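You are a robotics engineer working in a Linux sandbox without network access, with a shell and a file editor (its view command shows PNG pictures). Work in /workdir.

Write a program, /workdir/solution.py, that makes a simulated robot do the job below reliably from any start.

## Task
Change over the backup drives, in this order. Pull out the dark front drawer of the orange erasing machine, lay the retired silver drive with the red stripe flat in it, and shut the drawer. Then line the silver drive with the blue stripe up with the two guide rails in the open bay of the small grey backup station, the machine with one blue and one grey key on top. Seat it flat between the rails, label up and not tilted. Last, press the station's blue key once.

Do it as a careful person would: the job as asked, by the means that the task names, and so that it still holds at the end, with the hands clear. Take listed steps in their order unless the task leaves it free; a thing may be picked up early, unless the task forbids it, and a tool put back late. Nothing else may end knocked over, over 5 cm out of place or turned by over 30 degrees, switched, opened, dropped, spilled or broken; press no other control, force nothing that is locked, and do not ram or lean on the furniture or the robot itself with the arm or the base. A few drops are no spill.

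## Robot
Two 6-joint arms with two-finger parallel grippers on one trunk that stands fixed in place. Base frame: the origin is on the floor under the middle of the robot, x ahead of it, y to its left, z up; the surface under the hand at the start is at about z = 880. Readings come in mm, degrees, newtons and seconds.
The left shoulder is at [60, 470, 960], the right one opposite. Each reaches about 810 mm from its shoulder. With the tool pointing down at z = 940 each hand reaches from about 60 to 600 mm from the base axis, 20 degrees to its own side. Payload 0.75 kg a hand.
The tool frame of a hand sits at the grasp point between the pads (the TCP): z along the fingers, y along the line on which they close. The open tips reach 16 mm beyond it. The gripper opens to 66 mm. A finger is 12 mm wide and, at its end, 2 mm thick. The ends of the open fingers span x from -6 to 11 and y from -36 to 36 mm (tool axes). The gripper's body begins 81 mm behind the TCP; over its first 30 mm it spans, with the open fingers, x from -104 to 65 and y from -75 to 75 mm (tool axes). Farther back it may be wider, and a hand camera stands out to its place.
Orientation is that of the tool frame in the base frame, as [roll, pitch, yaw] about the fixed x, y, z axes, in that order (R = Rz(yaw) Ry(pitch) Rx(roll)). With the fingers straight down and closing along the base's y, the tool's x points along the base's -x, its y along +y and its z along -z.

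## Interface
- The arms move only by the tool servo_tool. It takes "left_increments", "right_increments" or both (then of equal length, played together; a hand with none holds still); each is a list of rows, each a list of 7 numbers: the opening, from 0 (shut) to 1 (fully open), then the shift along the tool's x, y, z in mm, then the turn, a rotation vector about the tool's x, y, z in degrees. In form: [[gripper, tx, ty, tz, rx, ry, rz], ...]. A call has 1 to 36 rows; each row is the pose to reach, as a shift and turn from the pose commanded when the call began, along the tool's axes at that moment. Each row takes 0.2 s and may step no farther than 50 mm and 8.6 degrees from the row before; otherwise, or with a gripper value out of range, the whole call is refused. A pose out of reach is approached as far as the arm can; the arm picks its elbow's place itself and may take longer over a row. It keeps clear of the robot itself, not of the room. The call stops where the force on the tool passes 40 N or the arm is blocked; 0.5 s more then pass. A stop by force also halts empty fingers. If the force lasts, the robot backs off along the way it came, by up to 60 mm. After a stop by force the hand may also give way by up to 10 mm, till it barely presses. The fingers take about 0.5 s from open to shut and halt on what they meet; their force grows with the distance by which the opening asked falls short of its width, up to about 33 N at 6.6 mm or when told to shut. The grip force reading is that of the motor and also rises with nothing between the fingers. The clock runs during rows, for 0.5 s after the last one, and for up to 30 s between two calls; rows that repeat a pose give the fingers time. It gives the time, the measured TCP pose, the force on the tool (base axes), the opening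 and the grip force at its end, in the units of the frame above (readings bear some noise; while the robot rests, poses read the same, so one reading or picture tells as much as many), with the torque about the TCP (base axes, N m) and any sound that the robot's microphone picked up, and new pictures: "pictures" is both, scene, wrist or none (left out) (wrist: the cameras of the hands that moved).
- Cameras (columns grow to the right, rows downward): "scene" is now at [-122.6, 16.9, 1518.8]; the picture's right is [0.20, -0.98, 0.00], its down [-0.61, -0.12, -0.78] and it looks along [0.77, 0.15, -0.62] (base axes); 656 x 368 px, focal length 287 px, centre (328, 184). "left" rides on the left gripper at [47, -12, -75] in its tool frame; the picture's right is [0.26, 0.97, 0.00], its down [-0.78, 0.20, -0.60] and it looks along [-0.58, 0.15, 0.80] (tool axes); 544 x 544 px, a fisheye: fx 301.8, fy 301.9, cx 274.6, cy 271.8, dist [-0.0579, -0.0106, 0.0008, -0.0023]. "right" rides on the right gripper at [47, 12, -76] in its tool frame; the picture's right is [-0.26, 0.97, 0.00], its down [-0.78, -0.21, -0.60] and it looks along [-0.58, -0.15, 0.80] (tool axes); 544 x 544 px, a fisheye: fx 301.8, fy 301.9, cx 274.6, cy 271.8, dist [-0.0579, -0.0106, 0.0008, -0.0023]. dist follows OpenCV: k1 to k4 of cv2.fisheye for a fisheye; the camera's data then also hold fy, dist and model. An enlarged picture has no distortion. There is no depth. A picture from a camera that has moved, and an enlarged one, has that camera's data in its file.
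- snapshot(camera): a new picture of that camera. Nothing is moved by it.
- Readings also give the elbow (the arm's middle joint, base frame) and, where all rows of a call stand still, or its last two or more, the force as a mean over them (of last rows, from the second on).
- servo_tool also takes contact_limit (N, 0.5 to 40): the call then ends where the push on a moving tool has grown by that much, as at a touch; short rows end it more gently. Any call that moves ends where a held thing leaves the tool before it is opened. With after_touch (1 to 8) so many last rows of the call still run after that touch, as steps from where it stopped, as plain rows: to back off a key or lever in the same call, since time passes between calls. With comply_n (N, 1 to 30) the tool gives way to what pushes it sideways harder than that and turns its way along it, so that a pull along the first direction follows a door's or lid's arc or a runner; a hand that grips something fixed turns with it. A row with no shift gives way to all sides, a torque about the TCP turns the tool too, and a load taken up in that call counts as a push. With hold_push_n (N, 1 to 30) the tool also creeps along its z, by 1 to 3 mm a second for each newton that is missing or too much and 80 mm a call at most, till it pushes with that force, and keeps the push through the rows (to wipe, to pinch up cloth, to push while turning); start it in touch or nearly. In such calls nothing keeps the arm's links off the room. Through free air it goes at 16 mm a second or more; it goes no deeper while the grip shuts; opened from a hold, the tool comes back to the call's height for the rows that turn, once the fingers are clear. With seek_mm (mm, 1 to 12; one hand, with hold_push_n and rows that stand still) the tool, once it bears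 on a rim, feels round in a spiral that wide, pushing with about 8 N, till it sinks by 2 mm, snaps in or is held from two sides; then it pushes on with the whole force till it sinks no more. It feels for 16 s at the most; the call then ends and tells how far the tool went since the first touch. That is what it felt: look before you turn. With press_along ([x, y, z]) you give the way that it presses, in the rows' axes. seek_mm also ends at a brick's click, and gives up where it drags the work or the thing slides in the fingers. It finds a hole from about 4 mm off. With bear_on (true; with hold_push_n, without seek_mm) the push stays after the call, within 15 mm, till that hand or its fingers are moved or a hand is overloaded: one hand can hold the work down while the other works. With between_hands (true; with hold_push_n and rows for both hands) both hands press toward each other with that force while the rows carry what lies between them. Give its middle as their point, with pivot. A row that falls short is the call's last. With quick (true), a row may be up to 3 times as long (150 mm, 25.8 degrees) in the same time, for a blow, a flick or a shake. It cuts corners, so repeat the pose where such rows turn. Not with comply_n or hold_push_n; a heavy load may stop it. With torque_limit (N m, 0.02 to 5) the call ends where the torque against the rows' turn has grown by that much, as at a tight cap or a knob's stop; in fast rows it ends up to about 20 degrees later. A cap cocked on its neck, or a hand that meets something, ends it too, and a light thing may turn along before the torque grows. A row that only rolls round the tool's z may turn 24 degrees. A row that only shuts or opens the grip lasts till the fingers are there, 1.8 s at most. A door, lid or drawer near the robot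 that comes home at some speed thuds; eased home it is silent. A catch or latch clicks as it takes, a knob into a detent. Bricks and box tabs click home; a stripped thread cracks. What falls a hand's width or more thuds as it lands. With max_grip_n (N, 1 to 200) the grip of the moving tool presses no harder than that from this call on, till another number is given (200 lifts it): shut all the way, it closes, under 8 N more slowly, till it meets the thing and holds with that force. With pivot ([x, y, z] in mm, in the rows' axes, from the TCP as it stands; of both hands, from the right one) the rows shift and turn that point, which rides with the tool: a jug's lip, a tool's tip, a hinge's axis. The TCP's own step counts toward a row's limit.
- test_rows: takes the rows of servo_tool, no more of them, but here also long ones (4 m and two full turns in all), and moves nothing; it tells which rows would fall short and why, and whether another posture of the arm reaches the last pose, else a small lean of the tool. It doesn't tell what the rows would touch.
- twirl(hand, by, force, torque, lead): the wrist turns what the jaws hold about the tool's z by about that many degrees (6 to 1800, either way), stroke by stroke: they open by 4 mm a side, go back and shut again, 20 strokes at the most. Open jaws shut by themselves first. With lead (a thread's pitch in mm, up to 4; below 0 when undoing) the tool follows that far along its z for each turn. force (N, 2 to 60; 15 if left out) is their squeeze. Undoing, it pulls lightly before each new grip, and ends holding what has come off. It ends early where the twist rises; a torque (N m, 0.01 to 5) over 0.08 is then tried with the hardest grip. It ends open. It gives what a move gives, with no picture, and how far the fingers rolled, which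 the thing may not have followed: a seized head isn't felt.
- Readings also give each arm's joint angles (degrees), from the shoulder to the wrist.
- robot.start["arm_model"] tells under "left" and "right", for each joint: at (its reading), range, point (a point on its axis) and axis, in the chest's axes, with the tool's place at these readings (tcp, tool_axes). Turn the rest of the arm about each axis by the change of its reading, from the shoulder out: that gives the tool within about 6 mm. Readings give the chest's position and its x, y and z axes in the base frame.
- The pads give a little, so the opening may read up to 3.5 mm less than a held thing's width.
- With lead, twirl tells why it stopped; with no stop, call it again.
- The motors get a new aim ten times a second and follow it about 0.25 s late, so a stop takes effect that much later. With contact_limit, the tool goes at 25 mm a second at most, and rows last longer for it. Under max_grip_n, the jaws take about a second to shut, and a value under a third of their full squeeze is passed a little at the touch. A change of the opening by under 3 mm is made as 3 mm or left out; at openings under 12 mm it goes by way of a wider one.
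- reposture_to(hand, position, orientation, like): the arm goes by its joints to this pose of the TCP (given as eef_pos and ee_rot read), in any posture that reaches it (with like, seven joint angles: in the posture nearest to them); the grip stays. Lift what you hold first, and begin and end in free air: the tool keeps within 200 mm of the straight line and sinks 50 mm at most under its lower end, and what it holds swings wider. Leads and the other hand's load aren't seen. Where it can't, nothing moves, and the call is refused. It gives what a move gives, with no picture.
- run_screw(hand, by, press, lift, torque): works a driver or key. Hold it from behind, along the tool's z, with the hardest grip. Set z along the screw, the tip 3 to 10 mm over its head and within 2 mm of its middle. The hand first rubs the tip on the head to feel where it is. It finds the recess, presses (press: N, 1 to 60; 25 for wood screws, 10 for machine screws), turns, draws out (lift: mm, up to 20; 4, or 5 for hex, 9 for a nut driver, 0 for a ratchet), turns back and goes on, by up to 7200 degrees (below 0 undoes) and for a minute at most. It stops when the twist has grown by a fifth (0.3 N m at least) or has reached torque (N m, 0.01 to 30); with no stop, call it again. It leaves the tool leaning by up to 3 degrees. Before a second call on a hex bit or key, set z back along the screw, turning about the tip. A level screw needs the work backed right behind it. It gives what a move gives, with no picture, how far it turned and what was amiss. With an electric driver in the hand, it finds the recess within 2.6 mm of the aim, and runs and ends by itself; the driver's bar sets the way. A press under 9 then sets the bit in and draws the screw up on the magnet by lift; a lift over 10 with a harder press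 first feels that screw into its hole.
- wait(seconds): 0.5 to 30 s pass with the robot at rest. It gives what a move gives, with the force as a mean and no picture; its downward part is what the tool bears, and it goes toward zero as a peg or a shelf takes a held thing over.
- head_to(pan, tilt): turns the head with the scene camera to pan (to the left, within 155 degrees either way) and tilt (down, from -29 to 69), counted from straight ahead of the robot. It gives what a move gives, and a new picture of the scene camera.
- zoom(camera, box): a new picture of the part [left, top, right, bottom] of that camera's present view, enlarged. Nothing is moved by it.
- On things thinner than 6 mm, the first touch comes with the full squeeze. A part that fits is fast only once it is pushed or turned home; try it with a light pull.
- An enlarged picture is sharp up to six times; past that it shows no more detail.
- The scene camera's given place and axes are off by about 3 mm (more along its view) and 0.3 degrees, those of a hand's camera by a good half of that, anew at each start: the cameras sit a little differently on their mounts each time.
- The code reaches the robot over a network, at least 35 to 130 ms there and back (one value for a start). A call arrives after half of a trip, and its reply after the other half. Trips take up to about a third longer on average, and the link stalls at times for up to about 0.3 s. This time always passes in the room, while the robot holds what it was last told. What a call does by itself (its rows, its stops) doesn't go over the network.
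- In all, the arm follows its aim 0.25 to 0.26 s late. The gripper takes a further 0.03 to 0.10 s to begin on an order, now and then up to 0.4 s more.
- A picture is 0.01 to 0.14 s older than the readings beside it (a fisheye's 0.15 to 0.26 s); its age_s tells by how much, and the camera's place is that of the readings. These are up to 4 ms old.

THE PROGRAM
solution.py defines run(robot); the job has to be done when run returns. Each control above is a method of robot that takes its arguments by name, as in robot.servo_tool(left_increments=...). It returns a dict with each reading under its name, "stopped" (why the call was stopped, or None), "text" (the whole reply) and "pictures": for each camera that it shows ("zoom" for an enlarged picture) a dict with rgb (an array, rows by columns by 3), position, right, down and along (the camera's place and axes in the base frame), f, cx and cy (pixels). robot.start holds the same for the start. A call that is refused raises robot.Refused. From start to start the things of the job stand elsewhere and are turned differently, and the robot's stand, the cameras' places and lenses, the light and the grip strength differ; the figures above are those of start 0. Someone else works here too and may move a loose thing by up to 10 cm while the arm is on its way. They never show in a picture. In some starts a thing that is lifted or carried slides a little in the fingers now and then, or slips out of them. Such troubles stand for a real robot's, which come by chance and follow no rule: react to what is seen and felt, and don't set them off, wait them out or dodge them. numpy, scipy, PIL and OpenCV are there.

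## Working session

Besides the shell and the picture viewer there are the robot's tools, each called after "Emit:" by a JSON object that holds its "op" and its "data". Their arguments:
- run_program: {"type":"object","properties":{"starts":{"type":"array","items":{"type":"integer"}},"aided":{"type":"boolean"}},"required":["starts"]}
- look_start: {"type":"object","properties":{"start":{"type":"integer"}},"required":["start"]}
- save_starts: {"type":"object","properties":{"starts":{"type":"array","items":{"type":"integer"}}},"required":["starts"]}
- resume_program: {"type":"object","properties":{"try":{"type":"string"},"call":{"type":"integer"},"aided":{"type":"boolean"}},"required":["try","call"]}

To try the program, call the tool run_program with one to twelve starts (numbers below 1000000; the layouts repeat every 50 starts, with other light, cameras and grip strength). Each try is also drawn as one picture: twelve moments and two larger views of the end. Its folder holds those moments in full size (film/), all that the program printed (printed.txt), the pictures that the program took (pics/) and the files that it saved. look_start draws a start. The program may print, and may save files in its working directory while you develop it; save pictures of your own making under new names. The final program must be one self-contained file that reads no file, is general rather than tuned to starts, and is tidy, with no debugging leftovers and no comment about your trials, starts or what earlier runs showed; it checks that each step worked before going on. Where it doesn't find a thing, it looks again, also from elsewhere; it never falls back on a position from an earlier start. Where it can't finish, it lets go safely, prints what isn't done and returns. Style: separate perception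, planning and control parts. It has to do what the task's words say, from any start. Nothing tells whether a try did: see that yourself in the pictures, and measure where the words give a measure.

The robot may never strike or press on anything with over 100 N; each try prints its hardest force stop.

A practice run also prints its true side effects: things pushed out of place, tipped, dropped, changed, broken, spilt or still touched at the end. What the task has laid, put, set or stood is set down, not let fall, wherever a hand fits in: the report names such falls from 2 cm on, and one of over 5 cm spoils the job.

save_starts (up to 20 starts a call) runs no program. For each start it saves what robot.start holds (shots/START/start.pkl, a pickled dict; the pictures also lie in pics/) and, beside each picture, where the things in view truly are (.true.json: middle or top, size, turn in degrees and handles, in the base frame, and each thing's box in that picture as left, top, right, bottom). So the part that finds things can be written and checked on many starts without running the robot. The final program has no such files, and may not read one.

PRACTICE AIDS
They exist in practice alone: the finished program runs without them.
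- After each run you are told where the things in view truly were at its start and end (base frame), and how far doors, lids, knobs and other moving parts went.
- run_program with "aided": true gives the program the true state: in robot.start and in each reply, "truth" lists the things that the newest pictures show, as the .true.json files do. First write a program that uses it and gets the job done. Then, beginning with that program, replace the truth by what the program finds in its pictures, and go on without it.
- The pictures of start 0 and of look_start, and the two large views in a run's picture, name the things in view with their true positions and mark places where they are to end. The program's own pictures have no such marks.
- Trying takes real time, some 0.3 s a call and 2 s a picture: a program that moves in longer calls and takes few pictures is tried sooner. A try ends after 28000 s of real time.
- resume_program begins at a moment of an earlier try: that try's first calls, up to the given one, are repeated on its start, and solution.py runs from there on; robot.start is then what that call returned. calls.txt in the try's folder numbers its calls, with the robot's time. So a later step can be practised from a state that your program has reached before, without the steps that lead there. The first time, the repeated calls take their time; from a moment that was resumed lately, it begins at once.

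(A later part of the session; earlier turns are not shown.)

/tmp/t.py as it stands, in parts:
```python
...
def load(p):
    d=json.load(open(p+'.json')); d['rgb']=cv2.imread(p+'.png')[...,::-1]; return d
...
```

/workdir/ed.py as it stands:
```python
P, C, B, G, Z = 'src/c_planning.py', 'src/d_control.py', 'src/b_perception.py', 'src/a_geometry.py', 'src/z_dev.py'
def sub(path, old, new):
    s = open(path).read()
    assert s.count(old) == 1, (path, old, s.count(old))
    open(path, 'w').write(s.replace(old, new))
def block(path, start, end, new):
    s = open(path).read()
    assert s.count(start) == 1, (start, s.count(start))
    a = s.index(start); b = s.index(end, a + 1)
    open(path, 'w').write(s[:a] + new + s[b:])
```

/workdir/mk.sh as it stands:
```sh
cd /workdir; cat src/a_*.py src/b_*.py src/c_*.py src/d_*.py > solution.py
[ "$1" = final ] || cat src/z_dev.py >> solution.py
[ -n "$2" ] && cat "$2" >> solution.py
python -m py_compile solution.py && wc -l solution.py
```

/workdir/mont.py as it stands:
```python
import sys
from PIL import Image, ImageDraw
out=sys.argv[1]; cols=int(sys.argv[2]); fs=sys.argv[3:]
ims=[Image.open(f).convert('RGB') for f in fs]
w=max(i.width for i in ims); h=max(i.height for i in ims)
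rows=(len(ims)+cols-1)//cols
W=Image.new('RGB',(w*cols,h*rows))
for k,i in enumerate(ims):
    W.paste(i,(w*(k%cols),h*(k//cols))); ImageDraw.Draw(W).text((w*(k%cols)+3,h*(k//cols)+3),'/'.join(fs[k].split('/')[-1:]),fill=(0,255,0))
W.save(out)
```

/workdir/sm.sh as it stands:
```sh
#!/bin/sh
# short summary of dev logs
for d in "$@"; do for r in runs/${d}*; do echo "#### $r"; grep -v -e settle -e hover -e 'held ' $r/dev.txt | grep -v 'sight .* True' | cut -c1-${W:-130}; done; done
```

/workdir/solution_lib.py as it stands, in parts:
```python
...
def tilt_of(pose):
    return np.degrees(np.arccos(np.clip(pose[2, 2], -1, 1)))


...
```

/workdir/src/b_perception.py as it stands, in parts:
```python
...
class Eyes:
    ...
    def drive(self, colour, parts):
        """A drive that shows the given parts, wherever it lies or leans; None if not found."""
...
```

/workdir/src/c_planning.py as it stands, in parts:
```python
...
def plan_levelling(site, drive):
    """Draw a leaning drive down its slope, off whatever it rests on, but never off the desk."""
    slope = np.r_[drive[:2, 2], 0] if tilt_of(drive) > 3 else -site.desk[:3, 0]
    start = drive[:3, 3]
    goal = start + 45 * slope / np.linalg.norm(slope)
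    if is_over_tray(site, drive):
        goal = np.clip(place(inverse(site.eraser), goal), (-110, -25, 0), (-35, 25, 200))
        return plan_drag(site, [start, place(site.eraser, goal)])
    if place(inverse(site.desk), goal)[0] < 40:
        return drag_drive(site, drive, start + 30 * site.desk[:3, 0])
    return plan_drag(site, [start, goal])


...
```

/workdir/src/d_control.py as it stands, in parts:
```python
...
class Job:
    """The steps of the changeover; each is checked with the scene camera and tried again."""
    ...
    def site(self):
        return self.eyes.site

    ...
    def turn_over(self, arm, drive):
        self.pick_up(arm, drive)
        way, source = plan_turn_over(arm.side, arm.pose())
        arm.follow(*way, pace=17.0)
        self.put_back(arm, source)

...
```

Emit:
{"op": "run_program", "data": {"starts": [117,55], "aided": true}}

```text
start 117: the program ran to its end; ended at 668 s after 456 calls; force stops 0; side effects: none; picture: runs/020_start117/film.png
truly, at the start (base frame, mm): degausser tray middle [506.0, -50.0, 928.0], slid to 0.0 (shut 0.0, open 145.0); retired drive middle [294.0, 135.0, 885.0], turned -119.0 degrees; weekly backup drive middle [333.0, 265.0, 885.0], turned -38.0 degrees; backup station bay top [577.0, 250.0, 920.0], turned -90.0 degrees; backup station backup key middle [665.0, 278.0, 968.0], slid to -0.0 (shut 0.0, open 2.0); drive crusher lever middle [506.0, -420.0, 1241.0], turned to -0.0 degrees (shut 0.0, open 52.0); drive crusher ram middle [540.0, -420.0, 972.0], slid to 0.0 (shut 0.0, open 30.0); degausser power switch middle [459.0, 51.0, 938.0], slid to 0.0 (shut 0.0, open 12.0); voice recorder middle [305.0, 460.0, 889.0], turned -76.0 degrees; degausser erase key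 middle [462.0, -120.0, 1015.0], slid to -0.0 (shut 0.0, open 2.0); backup station middle [595.0, 250.0, 922.0], turned -90.0 degrees; microfiche drawer middle [392.0, 170.0, 740.0], slid to 0.0 (shut 0.0, open 343.0); backup station verify key middle [665.0, 222.0, 968.0], slid to -0.0 (shut 0.0, open 2.0)
truly, at the end (base frame, mm): degausser tray middle [506.0, -50.0, 928.0], slid to -0.0 (shut 0.0, open 145.0); weekly backup drive middle [578.0, 249.0, 925.0], turned 90.0 degrees; backup station bay top [577.0, 250.0, 920.0], turned -90.0 degrees; backup station backup key middle [665.0, 278.0, 968.0], slid to -0.0 (shut 0.0, open 2.0); voice recorder middle [305.0, 460.0, 889.0], turned -76.0 degrees; drive crusher lever middle [506.0, -420.0, 1241.0], turned to -0.0 degrees (shut 0.0, open 52.0); drive crusher ram middle [540.0, -420.0, 972.0], slid to 0.0 (shut 0.0, open 30.0); dictation cassette middle [275.0, 650.0, 884.0], turned -102.0 degrees; dictation deck stop key middle [490.0, 645.0, 928.0], slid to -0.0 (shut 0.0, open 2.0); degausser erase key middle [462.0, -120.0, 1015.0], slid to -0.0 (shut 0.0, open 2.0); dictation deck play key middle [490.0, 695.0, 928.0], slid to -0.0 (shut 0.0, open 2.0); dictation cassette middle [305.0, 760.0, 884.0], turned -81.0 degrees; recorder charger middle [601.0, 450.0, 900.0], turned -90.0 degrees; index d drawer middle [404.0, 547.0, 742.0], slid to 0.0 (shut 0.0, open 343.0); backup station middle [595.0, 250.0, 922.0], turned -90.0 degrees; dictation deck middle [565.0, 670.0, 909.0], turned -90.0 degrees
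truly, parts that move: degausser tray slides from 0 (shut) to 145 (open) mm: 0 at the start, 0 to 145 on the way, -0 at the end; backup station backup key slides from 0 (shut) to 2 (open) mm: -0 at the start, -0 to 2 on the way, -0 at the end; drive crusher lever turns from 0 (shut) to 52 (open) degrees: -0 at the start, -0 to -0 on the way, -0 at the end; drive crusher ram slides from 0 (shut) to 30 (open) mm: 0 at the start, 0 to 0 on the way, 0 at the end; degausser power switch slides from 0 (shut) to 12 (open) mm: 0 at the start, 0 to 0 on the way, 0 at the end; degausser erase key slides from 0 (shut) to 2 (open) mm: -0 at the start, -0 to -0 on the way, -0 at the end; microfiche drawer slides from 0 (shut) to 343 (open) mm: 0 at the start, 0 to 0 on the way, 0 at the end; backup station verify key slides from 0 (shut) to 2 (open) mm: -0 at the start, -0 to -0 on the way, -0 at the end
Done.

start 55: the program ran to its end; ended at 623 s after 447 calls; force stops 0; side effects: drive old doesn't lie flat; retired drive was let fall 4 cm into its place; picture: runs/020_start55/film.png
truly, at the start (base frame, mm): degausser tray middle [506.0, -150.0, 928.0], slid to 0.0 (shut 0.0, open 145.0); retired drive middle [284.0, 6.0, 885.0], turned -48.0 degrees; weekly backup drive middle [323.0, 162.0, 885.0], turned -48.0 degrees; backup station bay top [577.0, 150.0, 920.0], turned -90.0 degrees; backup station backup key middle [665.0, 178.0, 968.0], slid to -0.0 (shut 0.0, open 2.0); degausser erase key middle [462.0, -220.0, 1015.0], slid to -0.0 (shut 0.0, open 2.0); voice recorder middle [305.0, 360.0, 889.0], turned -76.0 degrees; degausser middle [595.0, -150.0, 965.0], turned -90.0 degrees; backup station middle [595.0, 150.0, 922.0], turned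 -90.0 degrees; backup station verify key middle [665.0, 122.0, 968.0], slid to -0.0 (shut 0.0, open 2.0); microfiche drawer middle [392.0, 70.0, 740.0], slid to 0.0 (shut 0.0, open 343.0); dictation deck erase key middle [490.0, 495.0, 928.0], slid to -0.0 (shut 0.0, open 2.0); drive crusher lever middle [506.0, -520.0, 1241.0], turned to -0.0 degrees (shut 0.0, open 52.0); recorder charger middle [601.0, 350.0, 900.0], turned -90.0 degrees; dictation cassette middle [275.0, 550.0, 884.0], turned -102.0 degrees
truly, at the end (base frame, mm): degausser tray middle [361.0, -150.0, 928.0], slid to 145.0 (shut 0.0, open 145.0); retired drive middle [360.0, -132.0, 946.0], turned -90.0 degrees; degausser tray inside top [399.0, -150.0, 919.0], turned -90.0 degrees; weekly backup drive middle [323.0, 162.0, 885.0], turned -48.0 degrees; backup station bay top [577.0, 150.0, 920.0], turned -90.0 degrees; backup station backup key middle [665.0, 178.0, 968.0], slid to -0.0 (shut 0.0, open 2.0); voice recorder middle [305.0, 360.0, 889.0], turned -76.0 degrees; dictation cassette middle [275.0, 550.0, 884.0], turned -102.0 degrees; drive crusher lever middle [506.0, -520.0, 1241.0], turned to -0.0 degrees (shut 0.0, open 52.0); degausser erase key middle [462.0, -220.0, 1015.0], slid to -0.0 (shut 0.0, open 2.0); dictation deck erase key middle [490.0, 495.0, 928.0], slid to -0.0 (shut 0.0, open 2.0); dictation deck stop key middle [490.0, 545.0, 928.0], slid to -0.0 (shut 0.0, open 2.0); drive crusher ram middle [540.0, -520.0, 972.0], slid to 0.0 (shut 0.0, open 30.0); dictation cassette middle [305.0, 660.0, 884.0], turned -81.0 degrees; dictation deck rewind key middle [490.0, 645.0, 928.0], slid to -0.0 (shut 0.0, open 2.0); dictation deck middle [565.0, 570.0, 909.0],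 turned -90.0 degrees
truly, parts that move: degausser tray slides from 0 (shut) to 145 (open) mm: 0 at the start, 0 to 145 on the way, 145 at the end; backup station backup key slides from 0 (shut) to 2 (open) mm: -0 at the start, -0 to -0 on the way, -0 at the end; degausser erase key slides from 0 (shut) to 2 (open) mm: -0 at the start, -0 to -0 on the way, -0 at the end; backup station verify key slides from 0 (shut) to 2 (open) mm: -0 at the start, -0 to -0 on the way, -0 at the end; microfiche drawer slides from 0 (shut) to 343 (open) mm: 0 at the start, 0 to 0 on the way, 0 at the end; dictation deck erase key slides from 0 (shut) to 2 (open) mm: -0 at the start, -0 to -0 on the way, -0 at the end; drive crusher lever turns from 0 (shut) to 52 (open) degrees: -0 at the start, -0 to -0 on the way, -0 at the end; dictation deck stop key slides from 0 (shut) to 2 (open) mm: -0 at the start, -0 to -0 on the way, -0 at the end
Not done: lay the red drive in the eraser's drawer; shut the drawer; seat the blue drive in the bay; press the blue key.
```

```bash
cd /workdir && W=170 sh sm.sh 020_start117 | head -90; W=170 sh sm.sh 020_start55 | head -70
```

```text
#### runs/020_start117
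[ 10] knob_travel 0.0 q 0.89 0.80 0.0
[ 10] survey True setback 0.9 [198.3   0.  880. ] yaw 0.1 tilt 0.0 [462.7 -56.  880. ] yaw 0.3 tilt 0.0 [571.6 242.6 920. ] yaw 0.1 tilt 0.0
[ 11] knob_travel 0.0 q 0.89 0.80 0.0
[ 11] drawer_gap -0.03433740089622006 q 0.47 0.47 0.0
[ 13] drive red  [290.5 127.7 889.5] yaw 150.9 tilt 0.0 q 1.00 1.00 true [294.0, 135.0, 885.0] 151 0 inset 92.5
[ 13] touch ('left', 'swing', array([313.5, 156.3, 902.7]), array([-18.2,   2.9,  -0. ]), 37)
[ 25] knob_travel 0.0 q 1.00 1.00 0.0
[ 25] drawer_gap -0.042808486059698225 q 0.47 0.47 0.0
[ 27] drive red  [288.7 129.5 889.5] yaw 178.0 tilt 0.0 q 1.00 1.00 true [292.0, 137.0, 885.0] 178 0 inset 90.6
[ 27] touch ('left', 'drag', array([303.6, 129.7, 906. ]), array([-69.4, -72.4,  -0. ]), 0)
[ 38] knob_travel 0.0 q 1.00 1.00 0.0
[ 38] drawer_gap -0.039385439704688 q 0.46 0.46 0.0
[ 40] drive red  [223.1  59.7 889.5] yaw 179.8 tilt 0.0 q 1.00 1.00 true [226.0, 67.0, 885.0] -180 0 inset 24.8
[ 40] == pull_drawer
[ 53] home [ 0.9 -0.1 -0.8 -0.4 -1.3 -0.8] F [14.5, 11.2, -0.1]
[ 58] knob_travel 144.0 q 0.92 0.63 145.0
[ 60] drive red  [223.   59.7 889.5] yaw 179.8 tilt 0.0 q 1.00 1.00 true [226.0, 67.0, 885.0] -180 0 inset 24.8
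[ 72] picked 8.8
[ 78] DROP (-105, 100, 88, 16)
[ 83] knob_travel 145.0 q 0.91 0.91 145.0
[ 85] drive red  [250.3  30.  889.5] yaw -151.4 tilt 0.0 q 1.00 1.00 true [253.0, 37.0, 885.0] -151 0 inset 52.0
[ 85] == push_drawer
[ 97] home [-0.9  3.6 -1.7  0.3  0.1  0.2] F [-18.0, -16.1, 0.7]
[101] knob_travel 0.0 q 1.00 1.00 -0.0
[101] drawer_gap -0.035289207256937516 q 0.48 0.48 -0.0
[103] drive red  [250.3  30.  889.5] yaw -151.4 tilt 0.0 q 1.00 1.00 true [253.0, 37.0, 885.0] -151 0 inset 52.0
[103] touch ('left', 'drag', array([265.2,  30.3, 906. ]), array([19.5,  0. , -0. ]), 0)
[114] knob_travel 0.0 q 0.99 0.97 -0.0
[114] drawer_gap -0.04812507580760439 q 0.47 0.47 -0.0
[116] drive red  [269.3 -45.9 889.5] yaw -154.7 tilt 0.0 q 1.00 1.00 true [272.0, -39.0, 885.0] -155 0 inset 70.9
[116] touch ('right', 'swing', array([290.4, -75.9, 902.7]), array([-16.2,  -1.4,  -0. ]), -33)
[127] knob_travel 0.0 q 1.00 0.99 -0.0
[127] drawer_gap -0.044643947180702526 q 0.47 0.47 -0.0
[129] drive red  [270.5 -46.2 889.5] yaw -176.6 tilt 0.0 q 1.00 1.00 true [273.0, -40.0, 885.0] -177 0 inset 72.1
[129] touch ('left', 'drag', array([285.4, -45.9, 906. ]), array([-50.4,  98.9,  -0. ]), 0)
[140] knob_travel 0.0 q 1.00 0.99 -0.0
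[140] drawer_gap -0.036486858759587903 q 0.47 0.47 -0.0
[142] drive red  [221.4  53.5 889.5] yaw -177.1 tilt 0.0 q 1.00 1.00 true [225.0, 60.0, 885.0] -177 0 inset 23.2
[142] == pull_drawer
[155] home [ 1.2 -0.3 -0.2 -0.1 -1.4 -1. ] F [15.0, 10.5, 0.2]
[160] knob_travel 145.0 q 0.91 0.62 145.0
[162] drive red  [221.4  53.5 889.5] yaw -177.1 tilt 0.0 q 1.00 1.00 true [225.0, 60.0, 885.0] -177 0 inset 23.2
[174] picked 8.8
[177] == lay_in_tray
[195] knob_travel 145.0 q 0.91 0.91 145.0
[197] drive red  [420.5 -51.2 929.5] yaw -180.0 tilt 0.0 q 1.00 1.00 true [425.0, -45.0, 924.0] -180 0 [-42.2   5.   49.5] yaw 179.7 tilt 0.0
[198] knob_travel 145.0 q 1.00 1.00 145.0
[198] == push_drawer
[210] home [-1.5  4.8 -1.4 -0.1  0.2  0. ] F [-18.3, -15.3, 0.8]
[214] knob_travel 0.0 q 1.00 1.00 -0.0
[214] drawer_gap -0.0381146676305093 q 0.45 0.45 -0.0
[216] drive blue  [328.9 256.9 889.5] yaw -127.9 tilt 0.0 q 1.00 1.00 true [333.0, 265.0, 885.0] -128 0 inset 131.1
[216] touch ('left', 'swing', array([304.2, 284. , 902.7]), array([ -5.7, -36.6,   0. ]), 72)
[228] drive blue  [332.4 259.  889.5] yaw -66.8 tilt 0.0 q 1.00 1.00 true [336.0, 267.0, 885.0] -67 0 inset 134.6
[228] touch ('left', 'swing', array([296.8, 250.5, 902.7]), array([ 30.9, -22.9,   0. ]), 75)
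[240] drive blue  [333.1 260.2 889.5] yaw -3.2 tilt 0.0 q 0.89 0.89 true [337.0, 268.0, 885.0] -3 0 inset 135.2
[240] touch ('left', 'drag', array([347.9, 260.4, 906. ]), array([-115.2,    1.9,    0. ]), 0)
[252] drive blue  [217.2 260.5 889.5] yaw -2.4 tilt 0.0 q 0.87 0.87 true [221.0, 269.0, 885.0] -2 0 inset 19.3
[264] picked 8.8
[271] DROP (-90, 0, 26, 15)
[277] drive blue  [413.4 254.9 889.5] yaw -2.5 tilt 0.0 q 0.97 0.97 true [417.0, 263.0, 885.0] -3 0 inset 215.5
[277] touch ('left', 'drag', array([428.2, 255.1, 906. ]), array([-195.5,    2.1,    0. ]), 0)
[289] drive blue  [215.7 254.8 887.6] yaw -1.8 tilt 5.3 q 0.57 0.57 true [219.0, 262.0, 885.0] -2 6 inset 17.9
[289] touch ('left', 'drag', array([230.5, 255. , 904.1]), array([33.5,  0.1,  0. ]), 0)
[301] drive blue  [246.4 253.8 889.5] yaw -2.2 tilt 0.0 q 0.88 0.88 true [250.0, 262.0, 885.0] -2 0 inset 48.6
[301] touch ('left', 'drag', array([261.2, 254. , 906. ]), array([-28.5,  -2.1,   0. ]), 0)
[313] drive blue  [218.8 251.6 889.5] yaw -0.7 tilt 0.0 q 0.88 0.88 true [222.0, 260.0, 885.0] -1 0 inset 21.0
[323] picked 8.8
[330] DROP (-45, 0, 22, 15)
[336] drive blue  [441.4 246.  909.5] yaw 0.6 tilt 24.2 q 0.36 0.36 true [447.0, 254.0, 905.0] 0 25 [-130.2    3.6  -10.5] yaw 0.5 tilt 24.2
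[336] touch ('left', 'drag', array([441.2, 246.2, 926. ]), array([-45. ,  -0.3,   0. ]), 0)
[348] drive blue  [434.4 244.8 889.5] yaw 0.0 tilt 0.0 q 0.95 0.95 true [438.0, 253.0, 885.0] 0 0 inset 236.5
[348] touch ('left', 'drag', array([449.1, 245. , 906. ]), array([-216.5,   -2.8,    0. ]), 0)
[360] drive blue  [216.  240.3 887.9] yaw 0.8 tilt 5.2 q 0.56 0.56 true [219.0, 248.0, 885.0] 1 6 inset 18.1
[360] touch ('left', 'drag', array([230.8, 240.6, 904.4]), array([33.5,  0.1,  0. ]), 0)
[372] drive blue  [246.9 239.5 889.5] yaw 0.4 tilt 0.0 q 0.88 0.88 true [250.0, 248.0, 885.0] 0 0 inset 49.0
[372] touch ('left', 'drag', array([261.7, 239.8, 906. ]), array([-29. ,  -2.9,   0. ]), 0)
[384] drive blue  [219.2 236.9 889.5] yaw 1.3 tilt 0.0 q 0.86 0.86 true [223.0, 245.0, 885.0] 1 0 inset 21.3
[394] picked 8.8
[397] == lay_in_bay
[423] drive blue  [506.  243.4 929.5] yaw 0.5 tilt 0.0 q 0.88 0.88 true [510.0, 251.0, 925.0] 0 0 [-65.6   0.9   9.5] yaw 0.4 tilt 0.0
[423] touch ('left', 'drag', array([530.8, 243.6, 946. ]), array([77.6, -0.7, -0. ]), 0)
[435] drive blue  [573.2 241.4 929.5] yaw 0.5 tilt 0.0 q 0.91 0.91 true [578.0, 249.0, 925.0] 0 0 [ 1.6 -1.2  9.5] yaw 0.4 tilt 0.0
[435] == press_key
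[450]    | heard: click
[450] press True [ 0.9 -0.3  0.8  0.2 -1.   0. ] F [2.9, -1.0, 8.6]
[455] == press_key
[456] lamp True display 0.20
#### runs/020_start55
[ 10] knob_travel 0.0 q 0.93 0.83 0.0
[ 10] survey True setback -10.9 [194.8   0.  880. ] yaw 0.3 tilt 0.0 [ 459.5 -146.2  880. ] yaw 0.4 tilt 0.0 [566.4 153.1 920. ] yaw 0.3 tilt 0.0
[ 11] knob_travel 0.0 q 0.93 0.83 0.0
[ 11] drawer_gap 0.13430592982274447 q 0.59 0.59 0.0
[ 13] drive red  [277.1   8.1 889.5] yaw -137.9 tilt 0.0 q 1.00 1.00 true [284.0, 6.0, 885.0] -138 0 inset 82.4
[ 13] touch ('left', 'swing', array([248.3,  30.8, 902.7]), array([23.8,  8.8,  0. ]), -50)
[ 24] knob_travel 0.0 q 1.00 1.00 0.0
[ 24] drawer_gap 0.14409418397991658 q 0.62 0.62 0.0
[ 26] drive red  [272.2   4.7 889.5] yaw 179.3 tilt 0.0 q 1.00 1.00 true [279.0, 3.0, 885.0] 179 0 inset 77.4
[ 26] touch ('left', 'drag', array([287. ,   5.1, 906. ]), array([-57.4,  -1.2,  -0. ]), 0)
[ 37] knob_travel 0.0 q 1.00 1.00 0.0
[ 37] drawer_gap 0.1534396951978465 q 0.62 0.62 0.0
[ 39] drive red  [220.7   5.7 889.5] yaw 179.9 tilt 0.0 q 1.00 1.00 true [227.0, 4.0, 885.0] -180 0 inset 25.9
[ 39] == pull_drawer
[ 52] home [ 0.4 -3.2 -2.1 -1.5 -0.2 -0.4] F [13.0, 10.7, -0.2]
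[ 57] knob_travel 145.0 q 0.93 0.63 144.8
[ 59] drive red  [220.7   5.7 889.5] yaw 179.9 tilt 0.0 q 1.00 1.00 true [227.0, 4.0, 885.0] -180 0 inset 25.9
[ 69] picked 9.2
[ 75] DROP (-85, 20, 84, 24)
[ 80] knob_travel 145.0 q 0.92 0.92 144.8
[ 83] drive red  [ 356.3 -129.1  951.4] yaw -179.7 tilt 25.9 q 0.19 0.19 true [362.0, -133.0, 945.0] -180 26 [-103.    17.7   71.4] yaw 179.9 tilt 25.9
[ 83] touch ('right', 'drag', array([ 352.1, -130.6,  967.3]), array([45. ,  0.4,  0. ]), 0)
[ 94] knob_travel 145.0 q 0.99 0.99 145.0
[ 97] drive red  [ 356.1 -129.1  951.4] yaw -179.8 tilt 26.0 q 0.18 0.18 true [362.0, -133.0, 945.0] -180 26 [-103.3   17.7   71.4] yaw 179.8 tilt 26.0
[ 97] touch ('right', 'drag', array([ 351.8, -130.6,  967.3]), array([45. ,  0.5,  0. ]), 0)
[108] knob_travel 145.0 q 0.99 0.99 145.0
[111] drive red  [ 356.  -129.1  951.5] yaw -179.8 tilt 26.0 q 0.19 0.19 true [362.0, -133.0, 945.0] -180 26 [-103.4   17.7   71.5] yaw 179.8 tilt 26.0
[111] touch ('right', 'drag', array([ 351.7, -130.6,  967.3]), array([45. ,  0.4,  0. ]), 0)
[123] knob_travel 145.0 q 0.99 0.99 145.0
[126] drive red  [ 355.9 -129.1  951.5] yaw -179.8 tilt 26.0 q 0.20 0.20 true [362.0, -133.0, 945.0] -180 26 [-103.5   17.7   71.5] yaw 179.9 tilt 26.0
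[126] touch ('right', 'drag', array([ 351.6, -130.6,  967.4]), array([45. ,  0.4,  0. ]), 0)
[137] knob_travel 145.0 q 0.99 0.99 145.0
[140] drive red  [ 355.6 -129.1  951.7] yaw -179.8 tilt 26.1 q 0.19 0.19 true [362.0, -133.0, 945.0] -180 26 [-103.7   17.8   71.7] yaw 179.9 tilt 26.1
[140] touch ('right', 'drag', array([ 351.4, -130.5,  967.5]), array([45. ,  0.4,  0. ]), 0)
[151] knob_travel 145.0 q 0.98 0.98 145.0
[154] drive red  [ 355.8 -129.1  951.4] yaw -179.8 tilt 26.1 q 0.19 0.19 true [362.0, -133.0, 945.0] -180 26 [-103.6   17.7   71.4] yaw 179.8 tilt 26.1
[154] touch ('right', 'drag', array([ 351.5, -130.6,  967.3]), array([45. ,  0.4,  0. ]), 0)
[165] knob_travel 145.0 q 0.99 0.99 145.0
[168] drive red  [ 355.6 -129.1  951.5] yaw -179.8 tilt 26.1 q 0.20 0.20 true [362.0, -133.0, 945.0] -180 26 [-103.7   17.8   71.5] yaw 179.8 tilt 26.1
[168] touch ('right', 'drag', array([ 351.3, -130.5,  967.4]), array([45. ,  0.4,  0. ]), 0)
[180] knob_travel 145.0 q 0.99 0.99 145.0
[183] drive red  [ 355.5 -129.1  951.6] yaw -179.8 tilt 26.1 q 0.19 0.19 true [361.0, -133.0, 945.0] -180 26 [-103.8   17.8   71.6] yaw 179.8 tilt 26.1
[183] touch ('right', 'drag', array([ 351.2, -130.5,  967.4]), array([45. ,  0.4,  0. ]), 0)
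[194] knob_travel 145.0 q 0.99 0.99 145.0
[197] drive red  [ 355.2 -129.   951.8] yaw -179.8 tilt 26.2 q 0.19 0.19 true [361.0, -133.0, 945.0] -180 26 [-104.1   17.8   71.8] yaw 179.9 tilt 26.2
[197] touch ('right', 'drag', array([ 350.9, -130.5,  967.7]), array([45. ,  0.4,  0. ]), 0)
[208] knob_travel 144.0 q 0.99 0.99 145.0
[211] drive red  [ 355.4 -129.   951.6] yaw -179.8 tilt 26.2 q 0.18 0.18 true [361.0, -132.0, 945.0] -180 26 [-103.9   17.8   71.6] yaw 179.9 tilt 26.2
[211] touch ('right', 'drag', array([ 351.1, -130.5,  967.4]), array([45. ,  0.4,  0. ]), 0)
[222] knob_travel 145.0 q 0.99 0.99 145.0
[225] drive red  [ 355.3 -129.   951.7] yaw -179.7 tilt 26.2 q 0.19 0.19 true [361.0, -132.0, 945.0] -180 26 [-104.1   17.8   71.7] yaw 179.9 tilt 26.2
[225] touch ('right', 'drag', array([ 351. , -130.5,  967.5]), array([45. ,  0.4,  0. ]), 0)
[236] knob_travel 145.0 q 0.99 0.99 145.0
[239] drive red  [ 355.1 -129.   951.8] yaw -179.8 tilt 26.2 q 0.19 0.19 true [361.0, -132.0, 945.0] -180 26 [-104.2   17.9   71.8] yaw 179.9 tilt 26.2
[239] touch ('right', 'drag', array([ 350.8, -130.4,  967.6]), array([45. ,  0.4,  0. ]), 0)
[250] knob_travel 145.0 q 0.99 0.99 145.0
[253] drive red  [ 355.2 -129.   951.6] yaw -179.8 tilt 26.2 q 0.19 0.19 true [361.0, -132.0, 945.0] -180 26 [-104.1   17.8   71.6] yaw 179.9 tilt 26.2
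[253] touch ('right', 'drag', array([ 350.9, -130.5,  967.5]), array([45. ,  0.4,  0. ]), 0)
[264] knob_travel 145.0 q 0.98 0.98 145.0
[267] drive red  [ 355.2 -129.   951.7] yaw -179.8 tilt 26.2 q 0.18 0.18 true [361.0, -132.0, 945.0] -180 26 [-104.2   17.8   71.7] yaw 179.9 tilt 26.2
[267] touch ('right', 'drag', array([ 350.9, -130.5,  967.5]), array([45. ,  0.4,  0. ]), 0)
[279] knob_travel 145.0 q 0.99 0.99 145.0
[282] drive red  [ 355.  -129.   951.8] yaw -179.8 tilt 26.3 q 0.19 0.19 true [361.0, -132.0, 945.0] -180 26 [-104.4   17.9   71.8] yaw 179.9 tilt 26.3
[282] touch ('right', 'drag', array([ 350.7, -130.4,  967.6]), array([45. ,  0.4,  0. ]), 0)
[293] knob_travel 145.0 q 0.98 0.98 145.0
[296] drive red  [ 355.  -128.9  951.8] yaw -179.8 tilt 26.3 q 0.19 0.19 true [361.0, -132.0, 945.0] -180 26 [-104.4   17.9   71.8] yaw 179.9 tilt 26.3
[296] touch ('right', 'drag', array([ 350.7, -130.4,  967.6]), array([45. ,  0.4,  0. ]), 0)
[308] knob_travel 145.0 q 0.99 0.99 145.0
[311] drive red  [ 354.8 -128.9  951.8] yaw -179.8 tilt 26.3 q 0.19 0.19 true [361.0, -132.0, 946.0] -180 26 [-104.6   17.9   71.8] yaw 179.9 tilt 26.3
```

View /workdir/runs/020_start55/film.png

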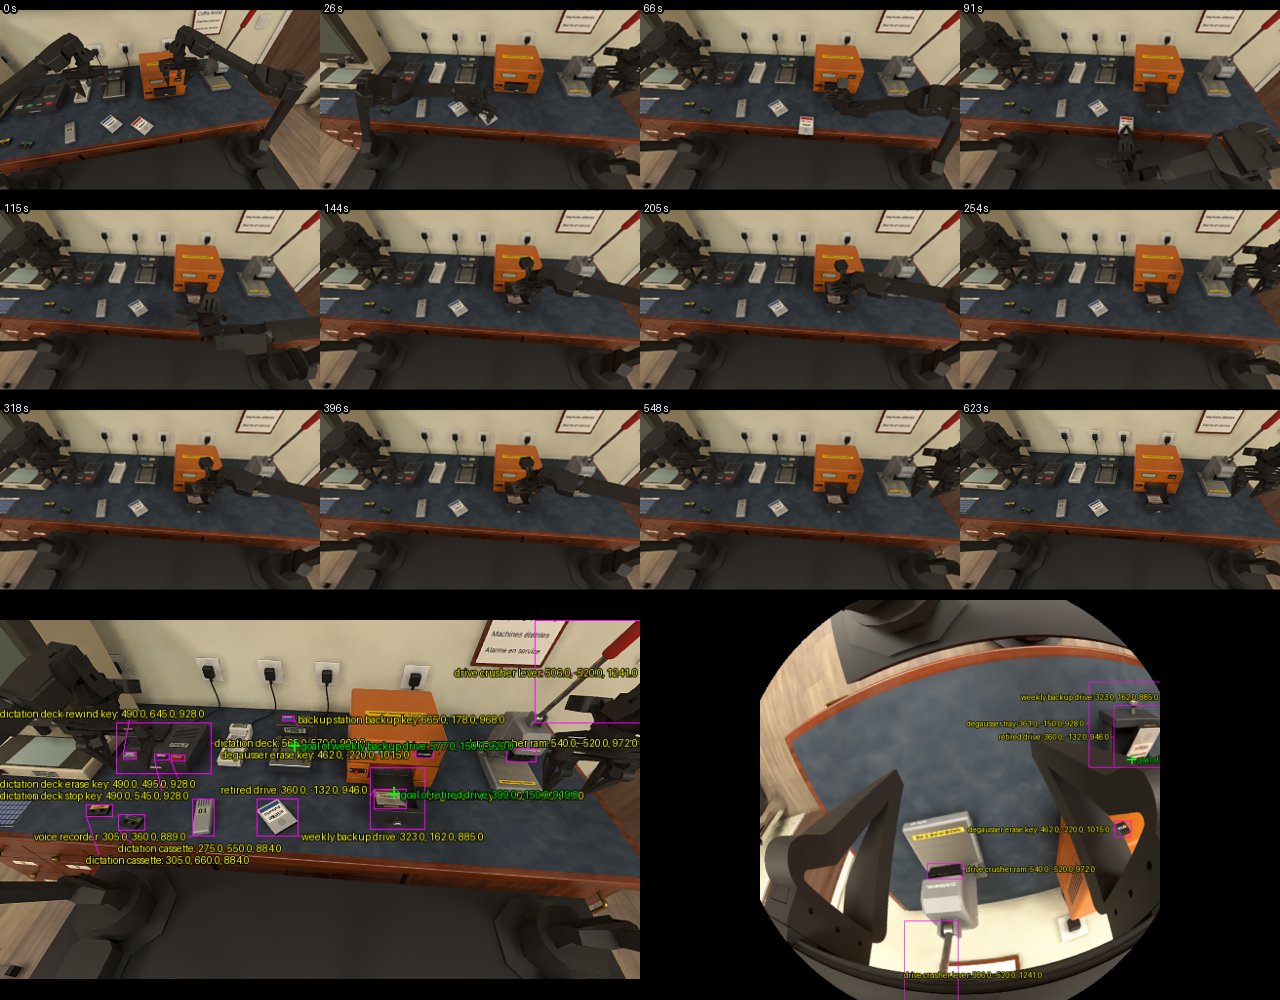

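```bash
cd /workdir && cat lg.py; python lg.py 020_start55 84 93 | cut -c1-220; ls runs/020_start55/c08[3-9]*png; python mont.py tmp/m1.png 2 runs/020_start55/c083_zoom.png runs/020_start55/c08[4-9]_right.png
```

```text
import pickle,sys,numpy as np
from scipy.spatial.transform import Rotation as R
np.set_printoptions(precision=1,suppress=True,linewidth=200)
d,a,b=sys.argv[1],int(sys.argv[2]),int(sys.argv[3])
import glob
d=glob.glob(f'runs/{d}*')[0]
L=pickle.load(open(d+'/log.pkl','rb'))
last=None
for n,name,k,r in L:
    if name!='state':
        last=(n,name,k,r)
        if a<=n<=b and name!='servo_tool': print(n,name)
        continue
    if a<=n<=b:
        s=k; rr=last[3]
        e=lambda M:R.from_matrix(M[:3,:3]).as_euler('xyz',True)
        rows=len(last[2].get(s+'_increments',[]))
        print(n,s[0],f'{rows:2d}','t%.0f'%rr['clock'],'pose',r['pose'][:3,3],e(r['pose']),'lead',r['cmd'][:3,3]-r['read'][:3,3],R.from_matrix(r['cmd'][:3,:3]@r['read'][:3,:3].T).as_rotvec(True),'F',np.array(rr[s+'_wrist_force']),'gap',rr[s+'_finger_gap'])
84 r 10 t125 pose [ 323.9 -145.1 1029.7] [-179.1   26.8 -161.8] lead [2.9 5.  6.4] [ 1.  -1.   0.4] F [-5.4 -9.4 -2.4] gap 65.6
85 r  2 t126 pose [ 324.7 -143.7 1029.5] [-179.    27.  -161.7] lead [2.1 3.6 6.6] [ 1.  -0.8  0.3] F [ -5.5 -11.2  -3.1] gap 65.6
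86 r  3 t127 pose [ 353.2 -127.2 1001.6] [ 179.4   30.4 -161.4] lead [1.2 0.4 3.1] [ 0.4 -0.6 -0. ] F [0.2 2.2 6.5] gap 0.0
87 r  1 t128 pose [ 352.5 -130.3  984. ] [ 179.7   30.4 -161.2] lead [1.  0.  2.4] [ 0.  -0.3 -0.3] F [-0.1  1.8  6.3] gap 0.0
88 r  1 t129 pose [ 352.9 -130.9  975. ] [-179.9   30.  -161.6] lead [0.2 0.4 2.7] [ 0.1 -0.3  0.1] F [0.9 0.5 4.8] gap 0.0
89 r 12 t132 pose [ 355.6 -130.5  971.7] [-179.7   30.9 -161.5] lead [-2.4 -0.1  6. ] [-0.   0.6  0. ] F [ 3.3  3.3 10.4] gap 0.0
90 r  6 t134 pose [ 394.9 -131.7  953.6] [-179.1   29.7 -161.4] lead [ 3.7  2.6 24.8] [ 0.9 -0.5  0.2] F [-9.3 -8.7  0.2] gap 0.0
91 r  4 t136 pose [ 399.7 -126.1 1011.5] [-178.4   28.4 -160.4] lead [-1.8 -2.3 12.1] [ 2.  -1.5  0. ] F [ 0.7  0.6 -8. ] gap 0.0
92 r  9 t138 pose [ 260.3 -411.4 1127.2] [ 178.2   -0.7 -178.4] lead [-5.2 -4.3 -0.3] [ 0.4 -1.3 -0. ] F [ 1.7  1.4 -6.6] gap 65.6
93 reposture_to
runs/020_start55/c083_zoom.png
runs/020_start55/c085_right.png
```

View /workdir/tmp/m1.png

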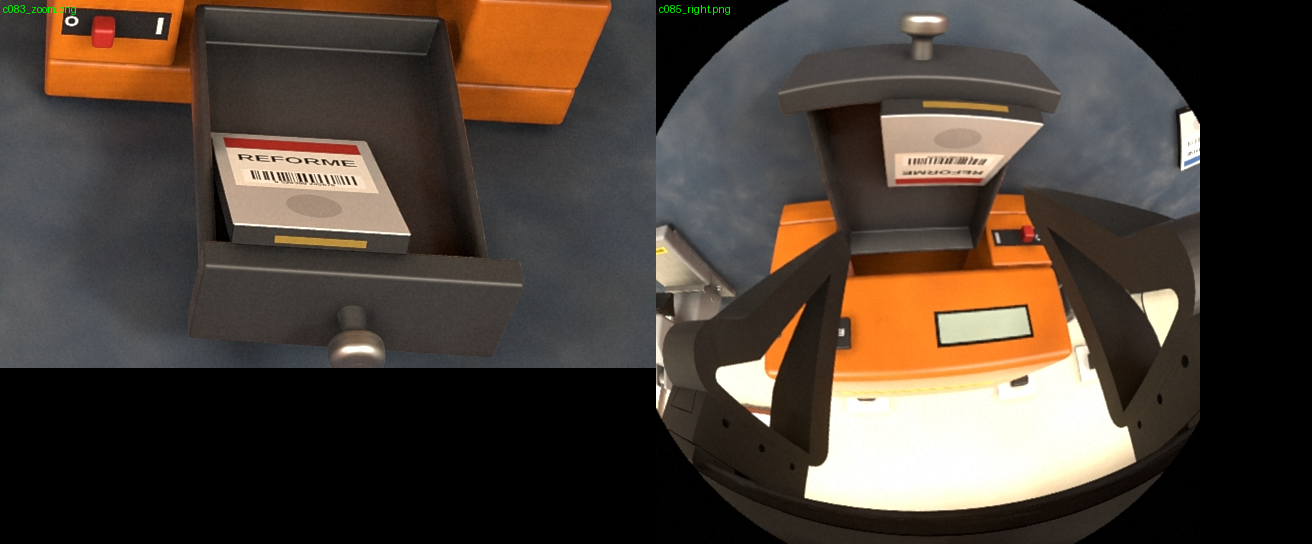

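```bash
cd /workdir && cat > e_2.py <<'EOF'
from ed import *
sub(P, """    slope = np.r_[drive[:2, 2], 0] if tilt_of(drive) > 3 else -site.desk[:3, 0]
""", """    slope = drive[:3, 2] * drive[2, 2] - (0, 0, 1) if tilt_of(drive) > 3 else -site.desk[:3, 0]
""")
EOF
python e_2.py
cat > t_inset.py <<'EOF'
import glob,re
def nums(s): return [float(x) for x in re.findall(r'-?\d+\.?\d*',s)]
for f in sorted(glob.glob('runs/01[7-9]*/dev.txt')+glob.glob('runs/02*/dev.txt')):
    last=None; prev=None
    for l in open(f):
        if "touch (" in l:
            last=l if 'drag' in l else None
        elif '] drive ' in l and 'inset' in l:
            ins=nums(l)[-1]
            if last and prev is not None:
                v=nums(last.split('drag')[1]); aim=prev+v[3]
                if aim<26: print(f[5:18],last.split("'")[1],'from %.0f,%.0f by %.0f,%.0f'%(v[0],v[1],v[3],v[4]),'cmd inset %.1f got %.1f  diff %.1f'%(aim,ins,ins-aim))
            prev=ins; last=None
EOF
python t_inset.py | sort -k2,2 -k4,4
```

```text
018_start117/ left from 217,52 by -45,3 cmd inset -26.3 got -20.0  diff 6.3
017_start69/d left from 231,157 by -7,0 cmd inset 19.0 got 22.0  diff 3.0
017_start69/d left from 231,21 by -7,-2 cmd inset 19.0 got 24.4  diff 5.4
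017_start69/d left from 231,22 by -6,-3 cmd inset 19.0 got 25.6  diff 6.6
017_start69/d left from 231,23 by -6,-4 cmd inset 19.0 got 25.3  diff 6.3
017_start69/d left from 232,23 by -7,-4 cmd inset 19.0 got 25.2  diff 6.2
017_start69/d left from 232,24 by -8,-4 cmd inset 19.0 got 26.2  diff 7.2
017_start62/d left from 237,19 by -6,-3 cmd inset 19.0 got 25.7  diff 6.7
017_start61/d left from 237,21 by -6,-4 cmd inset 19.0 got 24.8  diff 5.8
017_start62/d left from 238,18 by -7,-2 cmd inset 18.9 got 23.8  diff 4.9
020_start117/ left from 261,254 by -28,-2 cmd inset 20.1 got 21.0  diff 0.9
020_start117/ left from 262,240 by -29,-3 cmd inset 20.0 got 21.3  diff 1.3
018_start117/ left from 281,44 by -52,6 cmd inset 16.0 got 18.6  diff 2.6
020_start117/ left from 285,-46 by -50,99 cmd inset 21.7 got 23.2  diff 1.5
019_start55/d left from 287,5 by -57,-1 cmd inset 20.0 got 24.1  diff 4.1
020_start55/d left from 287,5 by -57,-1 cmd inset 20.0 got 25.9  diff 5.9
019_start114/ left from 288,213 by -59,1 cmd inset 20.0 got 21.9  diff 1.9
018_start55/d left from 288,4 by -62,-0 cmd inset 16.0 got 21.4  diff 5.4
017_start56/d left from 290,157 by -56,1 cmd inset 19.0 got 21.8  diff 2.8
017_start64/d left from 291,218 by -61,-2 cmd inset 19.0 got 21.1  diff 2.1
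017_start54/d left from 298,18 by -63,-2 cmd inset 19.0 got 22.5  diff 3.5
017_start61/d left from 301,87 by -70,-69 cmd inset 19.2 got 25.4  diff 6.2
020_start117/ left from 304,130 by -69,-72 cmd inset 21.2 got 24.8  diff 3.6
019_start117/ left from 305,131 by -71,-74 cmd inset 21.2 got 24.5  diff 3.3
017_start67/d left from 305,135 by -71,-66 cmd inset 18.8 got 25.0  diff 6.2
017_start61/d left from 307,210 by -77,-0 cmd inset 19.0 got 20.3  diff 1.3
017_start69/d left from 308,158 by -83,-1 cmd inset 19.0 got 23.9  diff 4.9
017_start60/d left from 315,12 by -82,0 cmd inset 19.0 got 23.1  diff 4.1
017_start62/d left from 315,210 by -83,-1 cmd inset 18.9 got 22.8  diff 3.9
017_start59/d left from 320,21 by -82,-0 cmd inset 19.0 got 24.8  diff 5.8
017_start69/d left from 325,20 by -101,-1 cmd inset 19.0 got 26.6  diff 7.6
017_start60/d left from 331,167 by -99,-2 cmd inset 19.0 got 123.8  diff 104.8
017_start59/d left from 333,142 by -96,1 cmd inset 19.0 got 24.7  diff 5.7
018_start114/ left from 335,41 by -110,-24 cmd inset 16.1 got 20.4  diff 4.3
019_start114/ left from 336,41 by -107,-25 cmd inset 20.2 got 24.2  diff 4.0
017_start64/d left from 336,48 by -107,-29 cmd inset 19.0 got 23.2  diff 4.2
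017_start60/d left from 337,261 by -105,-46 cmd inset 19.2 got 20.3  diff 1.1
017_start62/d left from 343,76 by -112,-60 cmd inset 18.7 got 25.5  diff 6.8
017_start54/d left from 344,132 by -109,1 cmd inset 19.0 got 23.6  diff 4.6
020_start117/ left from 348,260 by -115,2 cmd inset 20.0 got 19.3  diff -0.7
017_start67/d left from 350,268 by -116,-0 cmd inset 19.0 got 19.0  diff 0.0
017_start2/de left from 358,130 by -69,-1 cmd inset 19.0 got 19.4  diff 0.4
017_start2/de left from 393,10 by -104,2 cmd inset 19.0 got 24.5  diff 5.5
019_start114/ left from 414,198 by -186,1 cmd inset 20.0 got 22.5  diff 2.5
017_start69/d left from 423,150 by -199,2 cmd inset 19.0 got 25.9  diff 6.9
020_start117/ left from 428,255 by -196,2 cmd inset 20.0 got 17.9  diff -2.1
019_start114/ left from 435,192 by -45,-0 cmd inset -22.5 got 235.7  diff 258.2
020_start117/ left from 441,246 by -45,-0 cmd inset -24.0 got 236.5  diff 260.5
019_start114/ left from 444,192 by -216,-3 cmd inset 20.1 got 23.3  diff 3.2
020_start117/ left from 449,245 by -216,-3 cmd inset 20.0 got 18.1  diff -1.9
017_start55/d right from 274,-86 by -45,44 cmd inset 18.8 got 22.9  diff 4.1
017_start56/d right from 329,-2 by -94,2 cmd inset 19.0 got 22.0  diff 3.0
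```

```bash
cd /workdir && cat > t_lag.py <<'EOF'
import glob,re,pickle,numpy as np
np.set_printoptions(precision=1,suppress=True,linewidth=200)
def nums(s): return [float(x) for x in re.findall(r'-?\d+\.?\d*',s)]
for d in sorted(glob.glob('runs/01[79]*')+glob.glob('runs/020_start117')):
    L=pickle.load(open(d+'/log.pkl','rb'))
    st={n:r for n,name,k,r in L if name=='state'}
    holds=[n for n,name,k,r in L if name=='servo_tool' and k.get('hold_push_n') and not k.get('bear_on')]
    last=None; prev=None
    for l in open(d+'/dev.txt'):
        if "touch (" in l: last=l if 'drag' in l else None
        elif '] drive ' in l and 'yaw' in l:
            v=nums(l); p=np.array(v[1:3])
            if last and prev is not None and 'inset' in l:
                n0=int(nums(last)[0]); h=[n for n in holds if n0<n<v[0]]
                if h and h[0] in st:
                    w=nums(last.split('drag')[1]); cmd=np.array(w[3:5])
                    hand=st[h[-1]]['pose'][:2,3]-st[h[0]-1]['pose'][:2,3]
                    print(d[5:18].ljust(13),last.split("'")[1][0],'y%4.0f'%w[1],'cmd',cmd,'hand-cmd',hand-cmd,'drive-hand',p-prev-hand)
            prev=p; last=None
EOF
python t_lag.py | sort -k3,4 | head -70
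```

```text
019_start55   l y   5 cmd [-57.4  -0.7] hand-cmd [8.1 0.6] drive-hand [-4.   1.1]
017_start56   r y  -2 cmd [-94.2   1.5] hand-cmd [ 7.2 -1.8] drive-hand [-4.2 -0. ]
017_start2    l y  10 cmd [-104.3    2. ] hand-cmd [9. 2.] drive-hand [-3.5  0.6]
017_start60   l y  12 cmd [-82.    0.2] hand-cmd [8.7 0.8] drive-hand [-4.5  0.6]
017_start54   l y  18 cmd [-62.8  -2.5] hand-cmd [ 8.3 -0.2] drive-hand [-4.8  3.4]
017_start62   l y  18 cmd [-6.8 -1.6] hand-cmd [6.6 1.4] drive-hand [-1.8  0.8]
017_start62   l y  19 cmd [-6.5 -2.8] hand-cmd [6.3 2.6] drive-hand [ 0.5 -1. ]
017_start69   l y  20 cmd [-100.8   -1.1] hand-cmd [10.4  2.6] drive-hand [-2.8  1.7]
017_start59   l y  21 cmd [-82.5  -0.3] hand-cmd [10.6 -0.7] drive-hand [-4.9  4.5]
017_start61   l y  21 cmd [-6.4 -3.5] hand-cmd [6.3 3.4] drive-hand [-0.6 -1.4]
017_start69   l y  21 cmd [-6.6 -2.2] hand-cmd [6.5 2. ] drive-hand [-1.1  0.5]
017_start69   l y  22 cmd [-6.3 -3.2] hand-cmd [6.2 3. ] drive-hand [ 0.4 -0.8]
017_start69   l y  23 cmd [-6.2 -4.2] hand-cmd [6.2 3.9] drive-hand [ 0.1 -0.7]
017_start69   l y  23 cmd [-7.2 -3.6] hand-cmd [7.1 3.4] drive-hand [-0.9  0.7]
017_start69   l y  24 cmd [-7.6 -4.4] hand-cmd [7.4 4.2] drive-hand [-0.2 -0.5]
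020_start117  l y  30 cmd [19.5  0. ] hand-cmd [-12.7  -2.5] drive-hand [ 12.2 -73.4]
019_start114  l y  41 cmd [-106.7  -24.7] hand-cmd [6.  3.5] drive-hand [-1.9 -1.8]
017_start64   l y  48 cmd [-106.8  -28.9] hand-cmd [7.8 3.6] drive-hand [-3.7 -1.1]
017_start62   l y  76 cmd [-112.   -59.7] hand-cmd [5.5 3.5] drive-hand [ 1.  -0.7]
017_start61   l y  87 cmd [-70.3 -69.4] hand-cmd [8.  5.8] drive-hand [-1.6 -2.3]
020_start117  l y -46 cmd [-50.4  98.9] hand-cmd [ 6. -2.] drive-hand [-4.7  2.8]
017_start55   r y -86 cmd [-44.7  44.3] hand-cmd [ 6.2 -3.5] drive-hand [-2.3  1.2]
017_start2    l y 130 cmd [-69.1  -0.8] hand-cmd [ 5.  -1.2] drive-hand [-4.6  1.9]
020_start117  l y 130 cmd [-69.4 -72.4] hand-cmd [2.3 5.3] drive-hand [ 1.5 -2.7]
019_start117  l y 131 cmd [-70.9 -73.6] hand-cmd [2.9 5.2] drive-hand [ 0.6 -3.3]
017_start54   l y 132 cmd [-109.4    0.6] hand-cmd [ 6.8 -0.7] drive-hand [-2.2  3.7]
017_start67   l y 135 cmd [-71.3 -66.3] hand-cmd [6.1 5.5] drive-hand [-0.2 -1. ]
017_start59   l y 142 cmd [-96.3   1.2] hand-cmd [ 8.2 -1. ] drive-hand [-2.5  5.4]
017_start69   l y 150 cmd [-198.7    2.3] hand-cmd [9.5 4.7] drive-hand [-2.6  0.1]
017_start56   l y 157 cmd [-55.6   0.6] hand-cmd [ 7.1 -0.6] drive-hand [-4.3  4.6]
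017_start69   l y 157 cmd [-6.9  0.3] hand-cmd [ 6.6 -0.6] drive-hand [-3.6  2.7]
017_start69   l y 158 cmd [-83.4  -0.7] hand-cmd [7.4 2.3] drive-hand [-2.5  2. ]
017_start60   l y 167 cmd [-98.6  -1.8] hand-cmd [12.5  0.1] drive-hand [91.8 95.5]
019_start114  l y 192 cmd [-215.6   -2.7] hand-cmd [5.9 7.6] drive-hand [-2.7 -9.7]
019_start114  l y 192 cmd [-45.   -0.3] hand-cmd [-0.7  3.5] drive-hand [39.7 -3.5]
019_start114  l y 198 cmd [-185.7    1.2] hand-cmd [5.1 5.2] drive-hand [-2.6 -5.7]
017_start61   l y 210 cmd [-77.   -0.3] hand-cmd [6.1 0.2] drive-hand [-4.7  1.9]
017_start62   l y 210 cmd [-83.  -1.] hand-cmd [ 6.4 -0.2] drive-hand [-2.5  1.8]
019_start114  l y 213 cmd [-59.4   1.2] hand-cmd [5.5 0.7] drive-hand [-3.7 -0.6]
017_start64   l y 218 cmd [-61.3  -1.7] hand-cmd [ 5.4 -0.2] drive-hand [-3.4  0.5]
020_start117  l y 240 cmd [-29.   -2.9] hand-cmd [ 4.2 -0.5] drive-hand [-2.9  0.8]
020_start117  l y 241 cmd [33.5  0.1] hand-cmd [-3.9 -0.3] drive-hand [ 1.3 -0.6]
020_start117  l y 245 cmd [-216.5   -2.8] hand-cmd [2.8 1.9] drive-hand [-4.7 -3.6]
020_start117  l y 246 cmd [-45.   -0.3] hand-cmd [-1.3  1.3] drive-hand [39.3 -2.2]
020_start117  l y 254 cmd [-28.5  -2.1] hand-cmd [ 4.8 -0.6] drive-hand [-3.9  0.5]
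020_start117  l y 255 cmd [-195.5    2.1] hand-cmd [2.3 0.5] drive-hand [-4.5 -2.7]
020_start117  l y 255 cmd [33.5  0.1] hand-cmd [-3.7 -0.5] drive-hand [ 0.9 -0.6]
020_start117  l y 260 cmd [-115.2    1.9] hand-cmd [ 4.3 -0.6] drive-hand [-5. -1.]
017_start60   l y 261 cmd [-104.6  -45.5] hand-cmd [6.5 0.1] drive-hand [-5.2 -1.1]
017_start67   l y 268 cmd [-115.5   -0.2] hand-cmd [ 4.8 -2.3] drive-hand [-4.8  0. ]
```

```bash
cd /workdir && cat > x_flip.py <<'EOF'

VERBOSE = 1
_carry = Job.carry; _FLIPPED = set()
def _flip_first(self, arm, drive, lay):
    if drive.colour in _FLIPPED: return _carry(self, arm, drive, lay)
    _FLIPPED.add(drive.colour); self.turn_over(arm, drive)
Job.carry = _flip_first
EOF
sh mk.sh dev x_flip.py
```

```text
1367 solution.py
```

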